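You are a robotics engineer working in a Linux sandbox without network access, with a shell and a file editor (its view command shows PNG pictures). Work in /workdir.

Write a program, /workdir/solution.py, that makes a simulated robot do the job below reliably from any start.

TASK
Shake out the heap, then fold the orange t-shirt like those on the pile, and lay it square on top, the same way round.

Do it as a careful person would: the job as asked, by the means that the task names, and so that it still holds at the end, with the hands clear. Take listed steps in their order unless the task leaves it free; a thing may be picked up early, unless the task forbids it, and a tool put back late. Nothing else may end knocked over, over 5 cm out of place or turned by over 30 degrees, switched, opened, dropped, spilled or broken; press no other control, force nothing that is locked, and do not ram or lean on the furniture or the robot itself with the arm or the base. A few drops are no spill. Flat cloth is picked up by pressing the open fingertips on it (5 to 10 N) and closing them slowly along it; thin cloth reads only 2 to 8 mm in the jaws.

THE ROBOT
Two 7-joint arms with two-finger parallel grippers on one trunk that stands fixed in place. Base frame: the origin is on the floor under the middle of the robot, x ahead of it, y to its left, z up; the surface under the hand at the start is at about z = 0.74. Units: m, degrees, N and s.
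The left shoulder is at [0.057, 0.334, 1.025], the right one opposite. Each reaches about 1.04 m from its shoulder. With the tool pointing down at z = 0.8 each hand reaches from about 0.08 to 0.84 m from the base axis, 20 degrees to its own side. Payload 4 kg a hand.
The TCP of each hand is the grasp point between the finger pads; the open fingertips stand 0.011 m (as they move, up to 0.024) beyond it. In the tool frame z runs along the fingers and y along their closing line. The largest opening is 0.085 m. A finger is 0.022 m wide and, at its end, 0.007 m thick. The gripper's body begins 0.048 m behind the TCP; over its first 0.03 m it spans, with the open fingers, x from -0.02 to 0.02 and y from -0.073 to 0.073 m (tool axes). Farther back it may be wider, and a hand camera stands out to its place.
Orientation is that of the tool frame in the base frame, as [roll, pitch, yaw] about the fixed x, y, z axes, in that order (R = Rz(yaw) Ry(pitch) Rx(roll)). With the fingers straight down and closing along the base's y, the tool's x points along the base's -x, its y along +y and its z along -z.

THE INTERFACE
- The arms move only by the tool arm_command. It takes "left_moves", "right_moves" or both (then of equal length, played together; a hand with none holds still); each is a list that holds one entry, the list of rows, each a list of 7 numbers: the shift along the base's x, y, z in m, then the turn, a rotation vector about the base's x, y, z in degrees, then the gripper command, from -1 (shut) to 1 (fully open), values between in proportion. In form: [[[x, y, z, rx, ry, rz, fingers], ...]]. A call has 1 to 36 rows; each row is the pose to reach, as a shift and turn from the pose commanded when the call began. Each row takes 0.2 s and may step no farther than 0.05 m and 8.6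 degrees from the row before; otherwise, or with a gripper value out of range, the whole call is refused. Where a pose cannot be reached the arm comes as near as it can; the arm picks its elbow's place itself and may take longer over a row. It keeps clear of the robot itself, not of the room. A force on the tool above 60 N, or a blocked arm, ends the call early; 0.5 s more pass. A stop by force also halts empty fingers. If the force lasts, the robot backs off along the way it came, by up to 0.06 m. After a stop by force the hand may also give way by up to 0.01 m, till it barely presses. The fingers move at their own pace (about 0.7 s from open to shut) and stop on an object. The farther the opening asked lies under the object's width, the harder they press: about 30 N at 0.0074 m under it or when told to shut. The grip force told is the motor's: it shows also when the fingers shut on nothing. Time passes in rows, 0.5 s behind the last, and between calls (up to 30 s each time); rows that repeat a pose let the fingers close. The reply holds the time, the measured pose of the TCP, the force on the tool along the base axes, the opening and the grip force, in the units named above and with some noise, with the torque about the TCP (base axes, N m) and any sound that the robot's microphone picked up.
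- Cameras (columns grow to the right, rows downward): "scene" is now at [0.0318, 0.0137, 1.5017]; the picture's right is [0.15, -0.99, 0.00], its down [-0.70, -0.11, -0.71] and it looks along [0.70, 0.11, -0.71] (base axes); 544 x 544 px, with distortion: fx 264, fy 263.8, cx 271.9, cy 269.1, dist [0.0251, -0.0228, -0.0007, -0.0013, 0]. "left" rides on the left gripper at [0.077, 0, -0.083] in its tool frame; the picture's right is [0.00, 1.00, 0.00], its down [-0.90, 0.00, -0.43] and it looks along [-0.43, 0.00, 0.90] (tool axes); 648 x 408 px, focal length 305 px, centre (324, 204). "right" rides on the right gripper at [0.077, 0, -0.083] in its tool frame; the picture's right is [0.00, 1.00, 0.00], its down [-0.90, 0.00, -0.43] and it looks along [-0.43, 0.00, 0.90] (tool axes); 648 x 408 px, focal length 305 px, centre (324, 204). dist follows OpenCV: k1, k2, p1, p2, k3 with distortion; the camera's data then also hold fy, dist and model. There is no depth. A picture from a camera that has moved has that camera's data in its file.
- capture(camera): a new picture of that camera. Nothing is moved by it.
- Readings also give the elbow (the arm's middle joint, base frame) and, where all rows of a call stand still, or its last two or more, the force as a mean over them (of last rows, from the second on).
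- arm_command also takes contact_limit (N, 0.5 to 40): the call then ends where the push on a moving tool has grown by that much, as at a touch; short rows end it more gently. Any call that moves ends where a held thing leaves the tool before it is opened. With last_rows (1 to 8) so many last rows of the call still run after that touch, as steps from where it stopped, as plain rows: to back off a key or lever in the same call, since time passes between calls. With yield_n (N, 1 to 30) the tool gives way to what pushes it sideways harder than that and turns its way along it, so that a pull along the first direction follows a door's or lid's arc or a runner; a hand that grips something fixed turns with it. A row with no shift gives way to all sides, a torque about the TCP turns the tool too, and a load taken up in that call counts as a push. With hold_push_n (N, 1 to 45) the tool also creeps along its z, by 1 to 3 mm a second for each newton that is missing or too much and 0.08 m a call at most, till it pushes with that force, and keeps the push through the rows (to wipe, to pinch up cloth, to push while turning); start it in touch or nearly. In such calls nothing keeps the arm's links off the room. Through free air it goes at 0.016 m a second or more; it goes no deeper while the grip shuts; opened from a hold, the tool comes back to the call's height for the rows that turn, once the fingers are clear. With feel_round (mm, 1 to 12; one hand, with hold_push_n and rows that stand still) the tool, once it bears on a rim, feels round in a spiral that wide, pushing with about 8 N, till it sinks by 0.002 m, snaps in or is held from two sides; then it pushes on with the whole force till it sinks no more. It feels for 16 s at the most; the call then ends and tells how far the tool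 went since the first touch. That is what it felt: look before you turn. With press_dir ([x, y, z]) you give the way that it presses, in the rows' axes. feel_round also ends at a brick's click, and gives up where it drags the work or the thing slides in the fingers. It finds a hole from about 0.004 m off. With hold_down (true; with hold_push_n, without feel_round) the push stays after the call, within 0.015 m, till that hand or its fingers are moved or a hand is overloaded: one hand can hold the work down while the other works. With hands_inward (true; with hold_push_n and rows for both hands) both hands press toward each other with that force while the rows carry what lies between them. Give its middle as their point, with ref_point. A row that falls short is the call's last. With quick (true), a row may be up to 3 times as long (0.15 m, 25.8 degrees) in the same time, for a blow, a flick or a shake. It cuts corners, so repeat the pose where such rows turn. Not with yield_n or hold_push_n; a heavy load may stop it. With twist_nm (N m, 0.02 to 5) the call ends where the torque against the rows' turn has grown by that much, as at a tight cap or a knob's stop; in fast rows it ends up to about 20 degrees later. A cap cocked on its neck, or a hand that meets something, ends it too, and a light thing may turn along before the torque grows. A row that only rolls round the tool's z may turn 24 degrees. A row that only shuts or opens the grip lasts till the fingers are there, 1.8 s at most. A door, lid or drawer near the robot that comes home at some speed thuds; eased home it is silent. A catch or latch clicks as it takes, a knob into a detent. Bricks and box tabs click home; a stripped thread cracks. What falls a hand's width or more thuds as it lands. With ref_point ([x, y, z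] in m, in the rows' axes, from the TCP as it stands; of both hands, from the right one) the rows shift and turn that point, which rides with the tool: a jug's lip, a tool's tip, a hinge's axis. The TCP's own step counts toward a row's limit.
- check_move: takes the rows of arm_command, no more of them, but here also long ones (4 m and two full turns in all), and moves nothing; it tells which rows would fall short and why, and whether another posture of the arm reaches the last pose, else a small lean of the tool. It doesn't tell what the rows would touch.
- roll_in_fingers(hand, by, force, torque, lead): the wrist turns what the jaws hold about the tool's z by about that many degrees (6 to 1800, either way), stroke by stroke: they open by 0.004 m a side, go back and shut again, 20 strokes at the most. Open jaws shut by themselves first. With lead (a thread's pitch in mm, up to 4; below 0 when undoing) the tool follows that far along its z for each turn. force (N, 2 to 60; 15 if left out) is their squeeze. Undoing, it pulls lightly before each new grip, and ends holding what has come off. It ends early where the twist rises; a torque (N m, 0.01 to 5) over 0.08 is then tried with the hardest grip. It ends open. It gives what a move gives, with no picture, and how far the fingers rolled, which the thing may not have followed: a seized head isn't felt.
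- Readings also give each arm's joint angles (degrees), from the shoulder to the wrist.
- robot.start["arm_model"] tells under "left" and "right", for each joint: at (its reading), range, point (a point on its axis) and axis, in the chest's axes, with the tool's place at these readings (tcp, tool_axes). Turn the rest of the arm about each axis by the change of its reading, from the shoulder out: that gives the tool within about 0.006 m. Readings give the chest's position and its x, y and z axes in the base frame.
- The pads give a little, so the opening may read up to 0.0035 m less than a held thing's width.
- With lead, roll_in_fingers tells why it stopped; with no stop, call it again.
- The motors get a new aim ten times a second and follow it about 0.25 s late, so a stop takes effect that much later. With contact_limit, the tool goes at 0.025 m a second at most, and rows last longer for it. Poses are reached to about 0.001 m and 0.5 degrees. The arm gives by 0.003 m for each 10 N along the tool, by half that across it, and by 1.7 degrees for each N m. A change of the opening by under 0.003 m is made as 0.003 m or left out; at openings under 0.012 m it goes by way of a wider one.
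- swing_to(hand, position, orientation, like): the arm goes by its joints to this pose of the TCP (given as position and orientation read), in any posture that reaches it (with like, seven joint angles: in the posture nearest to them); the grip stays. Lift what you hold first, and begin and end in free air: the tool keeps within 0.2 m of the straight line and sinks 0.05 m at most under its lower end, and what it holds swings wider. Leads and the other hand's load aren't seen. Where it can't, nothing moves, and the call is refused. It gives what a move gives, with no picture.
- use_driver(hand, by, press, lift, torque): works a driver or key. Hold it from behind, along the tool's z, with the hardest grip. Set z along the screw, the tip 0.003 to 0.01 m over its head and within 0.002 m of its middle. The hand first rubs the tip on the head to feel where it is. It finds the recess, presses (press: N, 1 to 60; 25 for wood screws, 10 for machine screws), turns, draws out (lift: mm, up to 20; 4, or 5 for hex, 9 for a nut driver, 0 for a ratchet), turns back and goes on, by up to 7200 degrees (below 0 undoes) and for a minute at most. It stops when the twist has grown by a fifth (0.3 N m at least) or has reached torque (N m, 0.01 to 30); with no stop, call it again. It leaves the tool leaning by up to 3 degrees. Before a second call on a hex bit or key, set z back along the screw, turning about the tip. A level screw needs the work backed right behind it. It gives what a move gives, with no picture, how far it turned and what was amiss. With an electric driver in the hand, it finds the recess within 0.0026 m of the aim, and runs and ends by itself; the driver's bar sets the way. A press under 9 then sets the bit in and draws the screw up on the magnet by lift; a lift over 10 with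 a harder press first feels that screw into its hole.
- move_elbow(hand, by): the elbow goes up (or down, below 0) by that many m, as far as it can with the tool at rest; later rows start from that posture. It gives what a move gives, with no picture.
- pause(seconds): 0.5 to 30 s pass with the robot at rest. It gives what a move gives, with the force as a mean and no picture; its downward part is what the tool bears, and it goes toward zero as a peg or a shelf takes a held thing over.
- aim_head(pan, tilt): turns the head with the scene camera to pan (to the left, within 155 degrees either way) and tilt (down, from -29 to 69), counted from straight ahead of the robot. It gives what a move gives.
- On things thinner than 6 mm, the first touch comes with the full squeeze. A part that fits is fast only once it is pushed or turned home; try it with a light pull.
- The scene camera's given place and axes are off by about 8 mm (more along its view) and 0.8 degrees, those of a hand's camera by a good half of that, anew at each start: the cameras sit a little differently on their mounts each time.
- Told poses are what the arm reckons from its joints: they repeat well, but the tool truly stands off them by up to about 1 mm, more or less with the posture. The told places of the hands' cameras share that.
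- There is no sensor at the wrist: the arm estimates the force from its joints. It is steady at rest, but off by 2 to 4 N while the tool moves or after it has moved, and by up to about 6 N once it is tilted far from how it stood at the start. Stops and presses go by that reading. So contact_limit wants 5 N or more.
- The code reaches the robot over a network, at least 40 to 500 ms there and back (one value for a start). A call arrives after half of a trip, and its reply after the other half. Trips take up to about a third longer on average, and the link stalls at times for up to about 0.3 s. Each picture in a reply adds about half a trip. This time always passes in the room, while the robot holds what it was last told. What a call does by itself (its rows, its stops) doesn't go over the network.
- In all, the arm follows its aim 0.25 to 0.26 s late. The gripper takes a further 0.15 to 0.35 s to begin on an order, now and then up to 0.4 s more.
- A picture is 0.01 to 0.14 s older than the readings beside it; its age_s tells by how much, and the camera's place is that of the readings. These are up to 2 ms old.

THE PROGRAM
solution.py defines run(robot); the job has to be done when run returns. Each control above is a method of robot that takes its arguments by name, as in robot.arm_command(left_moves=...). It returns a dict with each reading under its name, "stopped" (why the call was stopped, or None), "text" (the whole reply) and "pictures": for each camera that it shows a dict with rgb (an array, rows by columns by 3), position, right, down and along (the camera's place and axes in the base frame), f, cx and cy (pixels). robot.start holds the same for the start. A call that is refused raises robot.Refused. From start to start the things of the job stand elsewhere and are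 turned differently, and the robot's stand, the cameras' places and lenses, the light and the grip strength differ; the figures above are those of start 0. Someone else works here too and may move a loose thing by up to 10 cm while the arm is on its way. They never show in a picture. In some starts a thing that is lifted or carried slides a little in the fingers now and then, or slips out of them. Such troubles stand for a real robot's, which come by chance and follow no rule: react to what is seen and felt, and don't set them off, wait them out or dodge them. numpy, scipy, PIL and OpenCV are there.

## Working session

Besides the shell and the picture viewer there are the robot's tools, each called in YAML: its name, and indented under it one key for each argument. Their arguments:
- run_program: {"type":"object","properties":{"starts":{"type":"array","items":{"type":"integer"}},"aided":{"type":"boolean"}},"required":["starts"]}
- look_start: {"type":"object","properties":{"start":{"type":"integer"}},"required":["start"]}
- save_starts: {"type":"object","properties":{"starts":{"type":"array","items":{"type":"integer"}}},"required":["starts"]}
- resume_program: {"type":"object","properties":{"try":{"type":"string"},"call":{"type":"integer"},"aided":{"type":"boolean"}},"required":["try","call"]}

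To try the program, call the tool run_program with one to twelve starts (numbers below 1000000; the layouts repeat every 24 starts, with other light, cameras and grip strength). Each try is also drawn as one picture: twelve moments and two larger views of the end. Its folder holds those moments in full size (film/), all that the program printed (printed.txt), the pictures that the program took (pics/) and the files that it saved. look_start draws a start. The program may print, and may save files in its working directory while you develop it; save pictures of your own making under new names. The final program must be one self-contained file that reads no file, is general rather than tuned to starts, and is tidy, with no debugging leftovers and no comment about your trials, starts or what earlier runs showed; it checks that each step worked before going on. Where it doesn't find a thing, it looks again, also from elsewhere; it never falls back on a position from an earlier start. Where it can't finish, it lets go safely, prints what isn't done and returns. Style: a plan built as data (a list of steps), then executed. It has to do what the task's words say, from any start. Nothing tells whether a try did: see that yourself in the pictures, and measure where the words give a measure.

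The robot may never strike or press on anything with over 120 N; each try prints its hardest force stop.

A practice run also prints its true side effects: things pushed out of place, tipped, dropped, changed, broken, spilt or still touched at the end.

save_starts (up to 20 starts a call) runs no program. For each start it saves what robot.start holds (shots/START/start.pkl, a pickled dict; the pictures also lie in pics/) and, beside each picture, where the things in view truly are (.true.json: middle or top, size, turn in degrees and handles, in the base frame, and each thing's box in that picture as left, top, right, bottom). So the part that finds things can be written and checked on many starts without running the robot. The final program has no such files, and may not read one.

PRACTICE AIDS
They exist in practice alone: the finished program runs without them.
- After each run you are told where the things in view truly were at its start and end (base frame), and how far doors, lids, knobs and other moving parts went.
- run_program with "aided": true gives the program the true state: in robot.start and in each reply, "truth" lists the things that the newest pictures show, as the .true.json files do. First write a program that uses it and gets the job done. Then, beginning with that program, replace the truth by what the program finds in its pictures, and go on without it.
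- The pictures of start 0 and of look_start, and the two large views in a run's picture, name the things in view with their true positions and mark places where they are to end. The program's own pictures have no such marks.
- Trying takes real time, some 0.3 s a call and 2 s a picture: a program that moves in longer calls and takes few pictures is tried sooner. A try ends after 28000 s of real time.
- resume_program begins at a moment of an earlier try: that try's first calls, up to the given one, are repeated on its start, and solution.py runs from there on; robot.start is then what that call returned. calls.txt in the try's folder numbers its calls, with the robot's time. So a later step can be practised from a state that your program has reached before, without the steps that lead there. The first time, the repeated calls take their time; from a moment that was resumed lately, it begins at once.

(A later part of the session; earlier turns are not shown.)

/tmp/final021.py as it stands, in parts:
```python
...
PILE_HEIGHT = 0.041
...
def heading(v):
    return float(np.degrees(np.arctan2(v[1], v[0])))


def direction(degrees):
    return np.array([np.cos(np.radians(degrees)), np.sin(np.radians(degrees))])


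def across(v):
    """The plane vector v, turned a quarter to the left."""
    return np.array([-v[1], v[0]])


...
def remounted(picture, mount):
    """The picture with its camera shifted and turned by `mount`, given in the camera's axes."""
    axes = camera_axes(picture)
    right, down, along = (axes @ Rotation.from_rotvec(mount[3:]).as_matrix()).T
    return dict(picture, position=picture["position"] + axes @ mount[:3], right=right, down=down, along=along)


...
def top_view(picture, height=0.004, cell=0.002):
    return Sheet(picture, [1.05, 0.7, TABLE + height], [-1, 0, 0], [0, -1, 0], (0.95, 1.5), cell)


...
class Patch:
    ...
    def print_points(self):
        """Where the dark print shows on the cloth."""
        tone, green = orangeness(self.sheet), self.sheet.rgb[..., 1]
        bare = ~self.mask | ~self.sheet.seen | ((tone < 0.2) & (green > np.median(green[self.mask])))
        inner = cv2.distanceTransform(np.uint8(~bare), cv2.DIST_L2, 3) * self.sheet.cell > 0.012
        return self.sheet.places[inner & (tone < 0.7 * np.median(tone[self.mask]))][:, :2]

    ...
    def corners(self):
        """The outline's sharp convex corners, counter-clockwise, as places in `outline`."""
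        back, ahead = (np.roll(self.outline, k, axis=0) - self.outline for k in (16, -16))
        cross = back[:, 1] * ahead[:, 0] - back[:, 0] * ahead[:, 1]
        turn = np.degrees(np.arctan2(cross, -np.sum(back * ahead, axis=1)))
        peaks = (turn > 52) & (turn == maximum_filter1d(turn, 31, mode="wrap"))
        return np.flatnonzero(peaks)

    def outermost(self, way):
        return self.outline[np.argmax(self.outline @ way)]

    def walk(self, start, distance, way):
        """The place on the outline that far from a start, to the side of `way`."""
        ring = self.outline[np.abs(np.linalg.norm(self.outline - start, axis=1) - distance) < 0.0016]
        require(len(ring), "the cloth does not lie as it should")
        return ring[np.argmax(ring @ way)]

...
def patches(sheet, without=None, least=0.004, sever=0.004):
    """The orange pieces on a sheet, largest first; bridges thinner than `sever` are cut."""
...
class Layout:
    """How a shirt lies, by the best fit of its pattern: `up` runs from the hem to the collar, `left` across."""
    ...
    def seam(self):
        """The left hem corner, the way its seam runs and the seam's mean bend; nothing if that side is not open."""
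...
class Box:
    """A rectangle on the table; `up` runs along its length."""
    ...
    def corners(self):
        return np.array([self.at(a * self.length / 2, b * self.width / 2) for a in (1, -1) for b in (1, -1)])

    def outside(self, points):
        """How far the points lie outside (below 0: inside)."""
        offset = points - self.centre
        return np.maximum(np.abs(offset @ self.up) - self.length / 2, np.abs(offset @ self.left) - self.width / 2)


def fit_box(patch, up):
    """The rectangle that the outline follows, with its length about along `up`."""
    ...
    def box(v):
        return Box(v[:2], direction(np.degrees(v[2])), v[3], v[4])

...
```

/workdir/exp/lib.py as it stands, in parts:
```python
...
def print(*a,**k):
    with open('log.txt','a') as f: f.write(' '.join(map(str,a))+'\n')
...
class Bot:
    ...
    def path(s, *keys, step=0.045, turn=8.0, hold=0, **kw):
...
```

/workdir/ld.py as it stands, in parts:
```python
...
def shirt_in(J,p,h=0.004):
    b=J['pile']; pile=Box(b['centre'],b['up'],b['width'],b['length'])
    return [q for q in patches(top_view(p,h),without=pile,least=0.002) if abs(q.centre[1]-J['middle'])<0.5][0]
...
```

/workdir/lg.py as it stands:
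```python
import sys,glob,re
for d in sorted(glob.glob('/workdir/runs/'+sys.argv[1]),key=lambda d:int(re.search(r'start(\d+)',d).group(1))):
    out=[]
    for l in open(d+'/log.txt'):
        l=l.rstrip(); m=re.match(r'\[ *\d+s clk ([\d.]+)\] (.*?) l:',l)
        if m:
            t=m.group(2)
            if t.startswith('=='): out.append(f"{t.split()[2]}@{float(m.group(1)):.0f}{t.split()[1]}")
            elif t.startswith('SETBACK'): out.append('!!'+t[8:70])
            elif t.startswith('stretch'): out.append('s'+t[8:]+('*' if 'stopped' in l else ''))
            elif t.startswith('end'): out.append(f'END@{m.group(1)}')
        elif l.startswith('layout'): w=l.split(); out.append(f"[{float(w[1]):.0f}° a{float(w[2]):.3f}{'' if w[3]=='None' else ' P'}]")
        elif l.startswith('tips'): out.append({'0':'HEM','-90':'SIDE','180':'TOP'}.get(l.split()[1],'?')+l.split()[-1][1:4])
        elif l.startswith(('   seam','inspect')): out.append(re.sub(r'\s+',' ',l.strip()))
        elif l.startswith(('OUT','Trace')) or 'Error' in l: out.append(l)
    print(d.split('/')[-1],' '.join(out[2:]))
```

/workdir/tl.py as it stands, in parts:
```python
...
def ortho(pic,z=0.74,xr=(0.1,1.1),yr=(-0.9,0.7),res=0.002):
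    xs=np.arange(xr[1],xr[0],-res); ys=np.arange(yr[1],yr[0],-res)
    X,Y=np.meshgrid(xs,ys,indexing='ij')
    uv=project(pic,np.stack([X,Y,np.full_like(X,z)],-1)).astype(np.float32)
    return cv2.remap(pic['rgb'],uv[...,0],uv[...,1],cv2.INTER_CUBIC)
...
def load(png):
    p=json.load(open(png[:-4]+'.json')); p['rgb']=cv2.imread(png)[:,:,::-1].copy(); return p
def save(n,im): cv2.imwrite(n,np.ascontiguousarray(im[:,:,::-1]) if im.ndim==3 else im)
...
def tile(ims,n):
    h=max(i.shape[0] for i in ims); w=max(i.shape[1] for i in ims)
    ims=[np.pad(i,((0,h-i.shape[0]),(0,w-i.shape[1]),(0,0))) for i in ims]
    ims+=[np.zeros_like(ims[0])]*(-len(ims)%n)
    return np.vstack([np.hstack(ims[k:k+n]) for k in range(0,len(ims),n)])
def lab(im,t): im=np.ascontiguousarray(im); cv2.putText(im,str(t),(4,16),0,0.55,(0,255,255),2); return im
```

View /workdir/view/b.png

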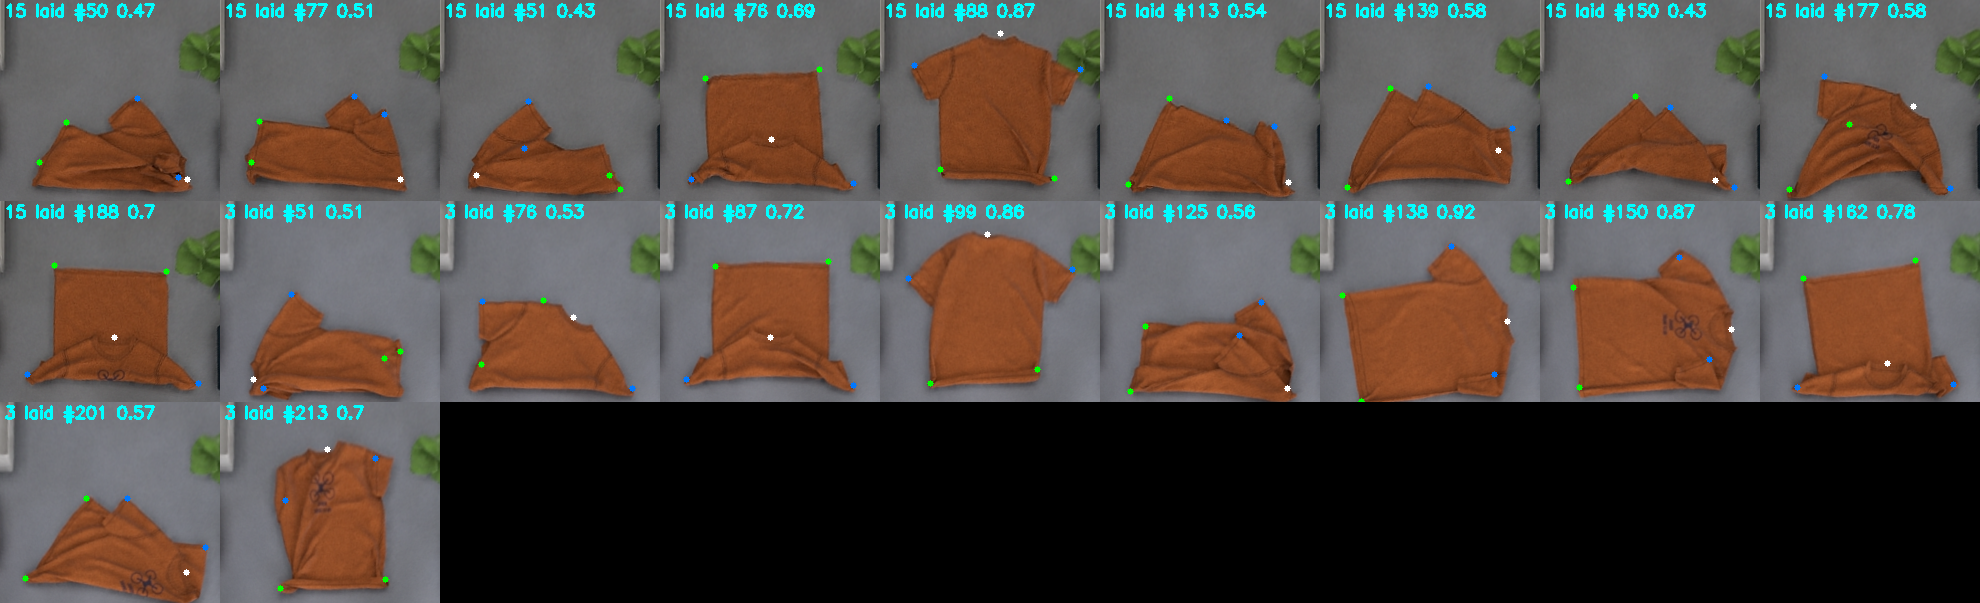

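View /workdir/view/a.png

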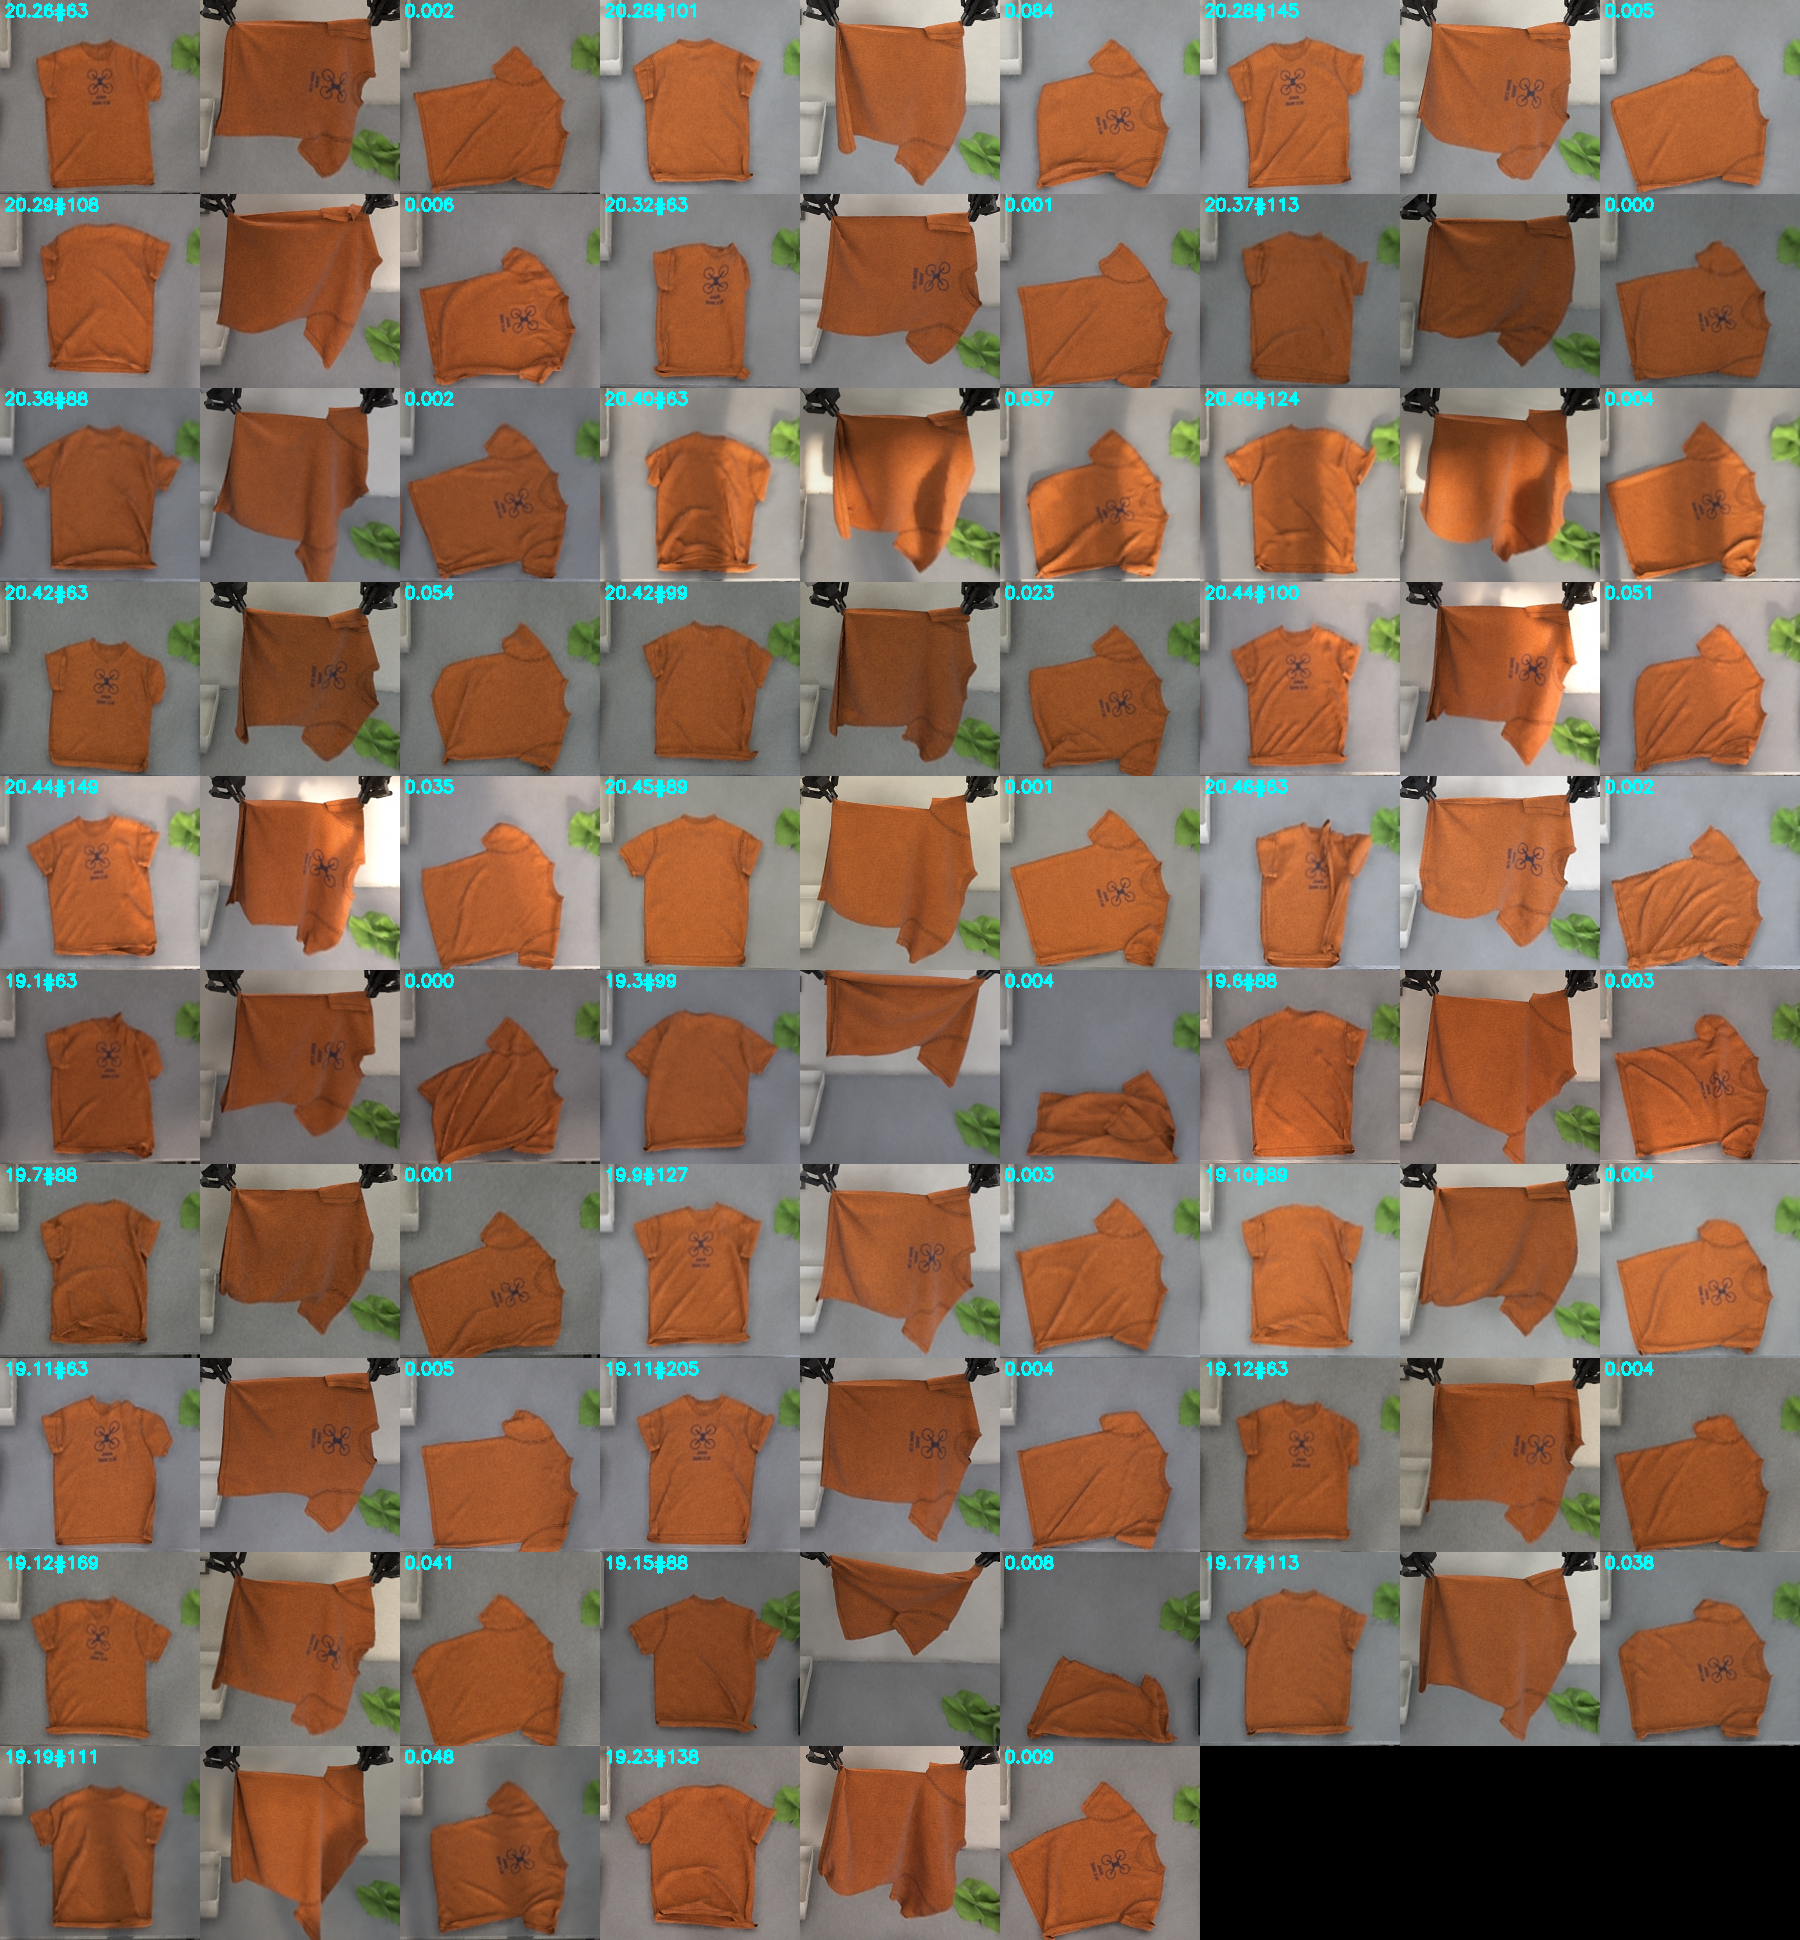

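```bash
cd /workdir; python lg.py '019_*' | cut -c1-700; cat > /tmp/w1.py <<'E'
import sys; sys.path.insert(0,'/workdir')
import ld
from ld import *
ld.log=lambda *a:None
D=sum([pickle.load(open(f'/tmp/D{k}.pkl','rb')) for k in (18,19,20)],[])
rows=[]
for d in D:
    T=d['T']; H=np.array(T['own_corners'][:2])[:,:2]; ta=heading(np.array(T['neck'][:2])-H.mean(0))
    if abs(ta+90)>30 or T['lies_open']<0.7: continue
    s=shirt_in(d["J"],d["p"],0.005); L=Layout(s,direction(-90))
    try: seam=L.chest is not None and L.seam()
    except Setback: continue
    neck=seam and s.neck(L.chest,L.up)
    if not neck: continue
    corner,up,bend=seam; left=across(up); collar=np.mean(neck,axis=0); e=H[np.argmax(H[:,0])]-corner
    hem=s.walk(corner,0.22,-up-left); ang=heading(corner-hem)-heading(left); hl=np.linalg.norm(s.outermost(-up-left)-corner)
    rows.append(((corner-collar)@left,f"{d['n']:12s} w{(corner-collar)@left:.3f} wc{(corner-L.chest)@left:.3f} len{(collar-corner)@up:.3f} bend{bend:.4f} head{heading(up):.0f} ang{ang:5.1f} hem{hl:.3f} a{s.area:.3f} err up{e@up:6.3f} left{e@left:6.3f} neck{(np.array(T['neck'][:2])-collar)@left:6.3f}"))
for r in sorted(rows): print(r[1])
E
python /tmp/w1.py
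```

```text
019_start1 shake_out@71#31 s0.459 open_out@129#50 [108° a0.125] HEM.29 s0.330 [0° a0.146 P] SIDE.36 s0.394 [-72° a0.146] SIDE.37 s0.400 [-84° a0.169 P] seam 0.0050 0.4605 0.1814 0.1788 0.1370 fold_first_side@236#87 s0.434 fold_second_side@268#98 fold_in_half@292#106 stack@317#115 inspect@348#127 inspect 0.2160 0.2426 0.0110 0.0221 -0.0244 -0.0028 END@353.0
019_start3 shake_out@65#32 s0.439* open_out@117#50 [84° a0.092] retrail@117#0 s0.463 [-30° a0.096] TOP.50 [180° a0.128] HEM.31 s0.332 [0° a0.158] retrail@232#0 s0.463 [-90° a0.103] SIDE.37 s0.399 [-78° a0.171] SIDE.39 s0.417 [-84° a0.162 P] TOP.40 s0.442 [-174° a0.140] HEM.32 s0.331 !!#173 the shirt did not come to lie flat pick_up@410#176 shake_out@417#182 s0.462 open_out@462#200 [-126° a0.102 P] HEM.29 s0.316* [0° a0.129 P] OUT OF TIME
019_start6 shake_out@74#32 s0.393* open_out@128#50 [96° a0.107] retrail@128#0 s0.462 [-174° a0.119] HEM.31 s0.331 [0° a0.169] SIDE.37 s0.398 [-78° a0.169 P] seam 0.0038 0.4647 0.1578 0.1610 0.1410 fold_first_side@256#100 s0.411 fold_second_side@288#111 fold_in_half@307#118 stack@330#127 inspect@360#138 inspect 0.2170 0.2457 0.0116 0.0234 -0.0138 0.0030 END@364.5
019_start7 shake_out@65#32 s0.428* open_out@117#50 [96° a0.104] retrail@117#0 s0.460 [-150° a0.096] HEM.30 s0.315* [0° a0.148] SIDE.36 s0.394 [-66° a0.167 P] seam 0.0056 0.4652 0.1759 0.1720 0.1592 fold_first_side@239#100 s0.437 fold_second_side@268#111 fold_in_half@286#118 stack@308#127 inspect@334#138 inspect 0.2326 0.2445 0.0096 0.0295 -0.0267 -0.0130 !!#141 FORCED redo pick_up@342#144 shake_out@352#150 !!#156 the right hand fell short pick_up@385#162 shake_out@394#168 s0.422* open_out@443#186 [126° a0.105] TOP.45 s0.461 [138° a0.076] OUT OF TIME
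019_start9 shake_out@62#32 s0.431* open_out@113#51 [72° a0.071] retrail@113#0 s0.462 [-126° a0.055] retrail@164#0 s0.463 [-24° a0.103 P] TOP.47 [174° a0.131] HEM.31 s0.332 [0° a0.152 P] SIDE.38 s0.409 [-78° a0.166] SIDE.39 s0.416 [-84° a0.165 P] seam 0.0015 0.4780 0.1770 0.1668 0.1397 fold_first_side@336#151 s0.434 fold_second_side@363#162 fold_in_half@380#169 stack@400#178 inspect@429#190 inspect 0.2068 0.2368 0.0100 0.0149 -0.0227 0.0041 END@432.7
019_start10 shake_out@68#32 s0.426* open_out@120#50 [90° a0.100] retrail@120#0 s0.462 [180° a0.127] HEM.31 s0.331 [0° a0.151] SIDE.37 s0.400 [-78° a0.165 P] SIDE.38 s0.415 [-84° a0.165] SIDE.38 s0.406 [-84° a0.161 P] seam 0.0054 0.4790 0.1839 0.1674 0.1474 fold_first_side@303#125 s0.427 fold_second_side@332#136 fold_in_half@348#143 stack@369#152 inspect@394#163 inspect 0.2102 0.2417 0.0086 0.0159 -0.0369 0.0002 END@398.0
019_start11 shake_out@64#32 s0.458 open_out@112#50 [96° a0.128] HEM.29 s0.328 [0° a0.161 P] SIDE.40 s0.424 [-84° a0.177] SIDE.39 s0.423 [-84° a0.172 P] seam 0.0056 0.4812 0.1792 0.1655 0.1455 fold_first_side@206#87 s0.441 fold_second_side@234#98 fold_in_half@250#105 stack@273#114 inspect@297#125 inspect 0.2090 0.2356 0.0074 0.0103 -0.0272 0.0042 !!#128 FORCED redo pick_up@304#131 shake_out@314#137 s0.320* open_out@360#155 [102° a0.088] retrail@360#0 s0.459 [-42° a0.100] TOP.47 [174° a0.126] HEM.32 s0.329 [0° a0.169 P] SIDE.38 s0.411 [-84° a0.169] OUT OF TIME
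019_start12 shake_out@64#32 s0.417* open_out@114#50 [102° a0.127] HEM.31 s0.333 [0° a0.154 P] SIDE.37 s0.403 [-78° a0.165] SIDE.39 s0.421 [-90° a0.159 P] seam 0.0007 0.4613 0.1817 0.1731 0.1387 fold_first_side@206#87 s0.433 fold_second_side@234#98 fold_in_half@250#105 stack@271#114 inspect@299#126 inspect 0.1993 0.2428 0.0111 0.0121 -0.0203 -0.0006 !!#129 FORCED redo pick_up@307#132 shake_out@316#137 s0.458 open_out@364#155 [120° a0.084] HEM.28 s0.329 [0° a0.156 P] SIDE.36 s0.388 [-72° a0.173] retrail@428#0 s0.461 [-48° a0.100] OUT OF TIME
019_start15 shake_out@76#32 s0.457 open_out@132#50 [72° a0.073] retrail@132#0 s0.460 [180° a0.118] HEM.30 s0.325 [0° a0.152] retrail@227#0 s0.460 [-114° a0.093] retrail@289#0 s0.460 [-120° a0.100] TOP.47 [-138° a0.072] retrail@387#0 s0.460 [-30° a0.098 P] TOP.47 [180° a0.121] OUT OF TIME
019_start17 shake_out@65#33 s0.459 open_out@118#51 [102° a0.123] retrail@118#0 s0.459 [-156° a0.091] HEM.23 s0.305 [42° a0.062] TOP.40 s0.448 [-168° a0.120] HEM.31 s0.327 [0° a0.164] SIDE.37 s0.403 [-78° a0.170 P] retrail@301#0 s0.459 [-42° a0.111] TOP.41 s0.457 [-174° a0.136] HEM.31 s0.330 !!#174 the shirt did not come to lie flat pick_up@429#177 shake_out@438#183 s0.459 open_out@487#201 OUT OF TIME
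019_start19 shake_out@66#31 s0.444* open_out@120#49 [90° a0.091] retrail@120#0 s0.463 [-132° a0.075] HEM.27 s0.331 [18° a0.143] TOP.37 s0.419 [180° a0.112] HEM.29 s0.312* [0° a0.160] SIDE.35 s0.381 [-72° a0.162 P] HEM.31 s0.332 [-12° a0.137] TOP.38 s0.430 [180° a0.122] HEM.30 s0.332 !!#158 the shirt did not come to lie flat pick_up@418#161 shake_out@426#167 s0.462 open_out@478#185 OUT OF TIME
019_start23 shake_out@75#33 s0.408* open_out@129#51 [72° a0.079] retrail@129#0 s0.461 [-174° a0.121] HEM.29 s0.298* [0° a0.162] TOP.44 s0.460 [-174° a0.144] HEM.31 s0.315* [0° a0.172] TOP.46 s0.463 [-174° a0.143] HEM.32 s0.331 [-6° a0.167] SIDE.34 s0.370 [-72° a0.170 P] seam 0.0039 0.4481 0.2313 0.1976 0.1527 SIDE.39 s0.420 !!#162 the shirt did not come to lie flat pick_up@440#165 shake_out@449#171 s0.446* open_out@501#189 OUT OF TIME
018.13#99    w0.107 wc0.157 len0.370 bend0.0173 head-63 ang-29.7 hem0.224 a0.135 err up 0.032 left-0.059 neck-0.120
020.40#188   w0.130 wc0.131 len0.474 bend0.0159 head-85 ang  1.7 hem0.317 a0.165 err up-0.001 left-0.008 neck-0.004
019.3#150    w0.131 wc0.122 len0.486 bend0.0089 head-92 ang  5.9 hem0.346 a0.162 err up 0.002 left-0.023 neck 0.000
019.6#100    w0.150 wc0.155 len0.469 bend0.0010 head-80 ang  2.1 hem0.346 a0.169 err up 0.002 left-0.008 neck-0.001
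020.42#136   w0.152 wc0.147 len0.466 bend0.0103 head-85 ang  2.0 hem0.331 a0.162 err up-0.002 left-0.003 neck 0.002
020.29#149   w0.155 wc0.155 len0.483 bend0.0091 head-84 ang -0.9 hem0.344 a0.177 err up-0.006 left-0.012 neck-0.015
020.40#160   w0.157 wc0.148 len0.480 bend0.0048 head-89 ang  2.9 hem0.341 a0.163 err up 0.001 left-0.011 neck-0.006
020.42#111   w0.158 wc0.156 len0.422 bend0.0062 head-79 ang -2.4 hem0.317 a0.156 err up 0.030 left-0.016 neck-0.001
020.38#125   w0.161 wc0.149 len0.486 bend0.0045 head-88 ang  2.1 hem0.345 a0.167 err up-0.002 left-0.015 neck-0.004
018.16#87    w0.163 wc0.160 len0.487 bend0.0069 head-87 ang  1.7 hem0.323 a0.164 err up-0.003 left-0.002 neck 0.010
020.45#101   w0.169 wc0.169 len0.483 bend0.0022 head-75 ang -0.0 hem0.332 a0.179 err up-0.000 left-0.001 neck-0.001
020.46#87    w0.175 wc0.174 len0.469 bend0.0045 head-79 ang  0.3 hem0.317 a0.163 err up 0.001 left 0.008 neck 0.000
020.38#100   w0.175 wc0.169 len0.475 bend0.0017 head-72 ang  1.9 hem0.331 a0.175 err up-0.002 left-0.000 neck-0.000
019.7#100    w0.176 wc0.172 len0.465 bend0.0056 head-68 ang -6.0 hem0.305 a0.167 err up-0.003 left-0.005 neck-0.016
019.9#151    w0.177 wc0.167 len0.478 bend0.0015 head-84 ang  2.8 hem0.341 a0.165 err up-0.003 left-0.006 neck 0.005
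020.40#136   w0.179 wc0.176 len0.473 bend0.0023 head-71 ang -2.4 hem0.328 a0.178 err up 0.002 left 0.006 neck-0.005
020.44#174   w0.179 wc0.167 len0.473 bend0.0031 head-76 ang  7.6 hem0.301 a0.149 err up-0.002 left 0.006 neck-0.001
019.1#87     w0.179 wc0.176 len0.465 bend0.0013 head-82 ang -2.7 hem0.329 a0.169 err up 0.010 left 0.002 neck-0.003
019.11#87    w0.179 wc0.166 len0.481 bend0.0056 head-88 ang -0.2 hem0.346 a0.171 err up-0.004 left-0.005 neck-0.002
019.12#87    w0.182 wc0.173 len0.461 bend0.0007 head-93 ang -2.1 hem0.337 a0.159 err up 0.002 left 0.001 neck 0.015
020.28#169   w0.183 wc0.170 len0.479 bend0.0009 head-89 ang -0.2 hem0.346 a0.169 err up-0.004 left-0.006 neck 0.000
019.10#125   w0.184 wc0.167 len0.479 bend0.0054 head-88 ang  1.9 hem0.333 a0.161 err up-0.004 left-0.006 neck-0.003
020.29#120   w0.184 wc0.171 len0.469 bend0.0018 head-77 ang -3.2 hem0.311 a0.163 err up-0.006 left-0.001 neck-0.023
020.26#88    w0.185 wc0.171 len0.475 bend0.0020 head-85 ang -0.9 hem0.347 a0.169 err up-0.000 left-0.003 neck-0.001
020.37#125   w0.186 wc0.185 len0.465 bend0.0033 head-77 ang -2.4 hem0.325 a0.166 err up-0.000 left-0.002 neck-0.006
020.32#87    w0.190 wc0.178 len0.470 bend0.0011 head-83 ang -1.6 hem0.321 a0.160 err up-0.002 left 0.006 neck 0.009
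018.5#135    w0.191 wc0.168 len0.480 bend0.0118 head-85 ang -0.1 hem0.300 a0.157 err up 0.000 left-0.007 neck 0.001
020.45#125   w0.192 wc0.174 len0.477 bend0.0041 head-86 ang -0.7 hem0.348 a0.171 err up-0.001 left-0.005 neck 0.005
019.17#125   w0.197 wc0.177 len0.443 bend0.0194 head-71 ang-10.8 hem0.312 a0.170 err up 0.022 left-0.039 neck-0.007
019.23#150   w0.237 wc0.202 len0.443 bend0.0014 head-61 ang -6.1 hem0.312 a0.170 err up 0.002 left-0.018 neck 0.001
```

```bash
cd /workdir; cat > /tmp/fin.py <<'E'
import sys; sys.path.insert(0,'/workdir')
from ld import *
R=pickle.load(open(sys.argv[1],'rb')); ims=[]
for name,(J,M) in R.items():
    if 'Done' not in open(f'/workdir/runs/{name}/printed.txt').read().strip().split('\n')[-1][:5]: continue
    m=M[-1]; p=dict(remounted(load(m['file']),J['mounts']['left']),camera='left'); b=J['pile']; pile=Box(b['centre'],b['up'],b['width'],b['length'])
    x=[x for x in patches(top_view(p,PILE_HEIGHT+0.012),least=0.02,sever=0.006) if pile.outside(x.centre)<0][0]; box=fit_box(x,pile.up); chest=np.median(x.print_points(),axis=0)
    ref=Box(pile.centre,pile.up,0.215,0.244)
    print(name,f"t{m['t']:.0f} d{np.round([(box.centre-pile.centre)@pile.up,(box.centre-pile.centre)@pile.left],3)} turn{heading(box.up)-heading(pile.up):.1f} {box.width:.3f}x{box.length:.3f} own out{box.outside(x.outline).max():.3f} out of true-size pile{ref.outside(x.outline).max():.3f} print{np.round([(chest-box.centre)@box.up,(chest-box.centre)@box.left],3)}")
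    c=pile.centre; xr=(c[0]-.18,c[0]+.18); yr=(c[1]-.18,c[1]+.18); r=0.00075; im=ortho(p,0.793,xr,yr,r)
    im=np.uint8(np.clip(im*(200/np.percentile(im[...,0],85)),0,255)); px=lambda q:(int((yr[1]-q[1])/r),int((xr[1]-q[0])/r))
    cv2.polylines(im,[np.int32([px(q) for q in ref.corners()[[0,1,3,2]]])],True,(0,255,255),1); ims.append(lab(im,name))
save('/workdir/view/a.png',tile(ims,4))
E
python /tmp/fin.py /tmp/R21.pkl
```

```text
021_start48 t331 d[ 0.004 -0.002] turn-2.2 0.214x0.242 own out0.010 out of true-size pile0.010 print[-0.016  0.001]
021_start49 t454 d[ 0.002 -0.002] turn-1.6 0.222x0.236 own out0.013 out of true-size pile0.012 print[-0.029  0.003]
021_start52 t307 d[-0.001  0.003] turn2.1 0.223x0.238 own out0.012 out of true-size pile0.014 print[-0.027  0.005]
021_start53 t334 d[ 0.007 -0.01 ] turn-2.7 0.207x0.244 own out0.012 out of true-size pile0.020 print[-0.02   0.004]
021_start55 t1168 d[ 0.006 -0.003] turn-2.4 0.203x0.243 own out0.013 out of true-size pile0.015 print[-0.011  0.008]
021_start58 t290 d[0.002 0.001] turn1.7 0.212x0.243 own out0.010 out of true-size pile0.013 print[-0.018  0.006]
021_start60 t378 d[-0.006 -0.004] turn-3.1 0.199x0.240 own out0.010 out of true-size pile0.016 print[-0.034  0.012]
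021_start64 t401 d[-0.    -0.009] turn-3.9 0.216x0.245 own out0.008 out of true-size pile0.015 print[-0.015  0.013]
021_start67 t528 d[-0.002 -0.001] turn-1.6 0.207x0.240 own out0.013 out of true-size pile0.010 print[-0.024 -0.004]
021_start71 t698 d[-0.002 -0.007] turn0.2 0.207x0.239 own out0.009 out of true-size pile0.006 print[-0.016  0.007]
```

View /workdir/view/a.png

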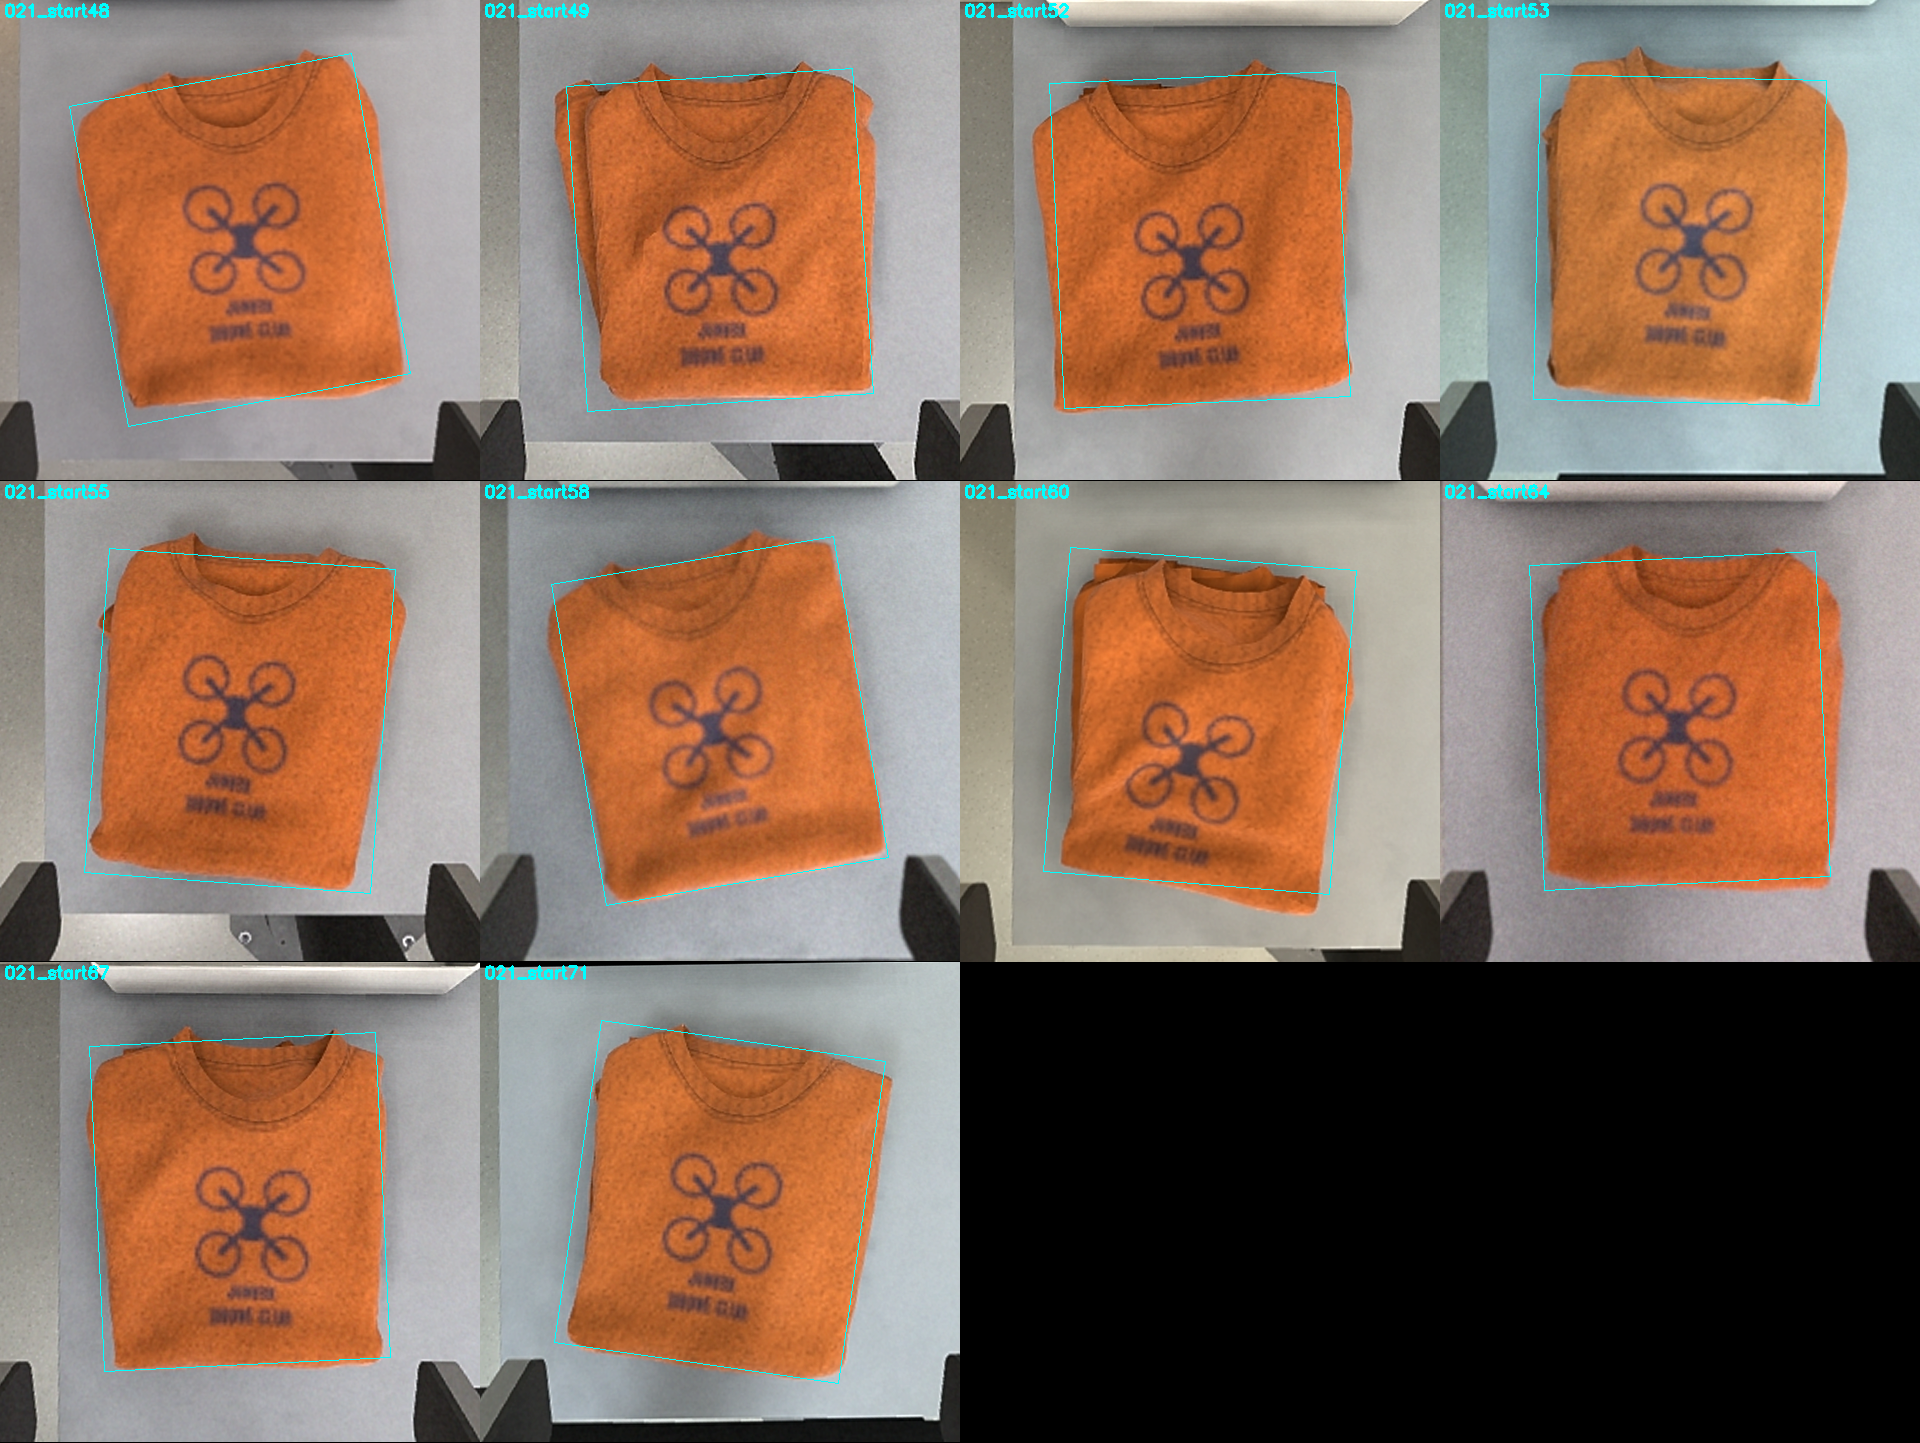

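```bash
cd /workdir; cat > /tmp/fs.py <<'E'
import sys; sys.path.insert(0,'/workdir')
from ld import *
R=pickle.load(open(sys.argv[1],'rb')); ims=[]
for run in sys.argv[2].split(','):
    J,M=[v for k,v in R.items() if k.endswith('start'+run)][0]
    for m,z in zip(M[-7:-2],(0.745,0.746,0.748,0.748,0.752)):
        p=dict(remounted(load(m['file']),J['mounts']['scene']),camera='scene')
        xr=(J['near']-0.07,J['near']+0.40); yr=(J['middle']-.3,J['middle']+.34); r=0.0016
        im=ortho(p,z,xr,yr,r); im=np.uint8(np.clip(im*(200/np.percentile(im[...,0],90)),0,255)); ims.append(lab(im,f"{run}#{m['call']}"))
save('/workdir/view/a.png',tile(ims,5))
E
python /tmp/fs.py /tmp/R21.pkl 49,60,55,53,52,64
```

```text
(no output)
```

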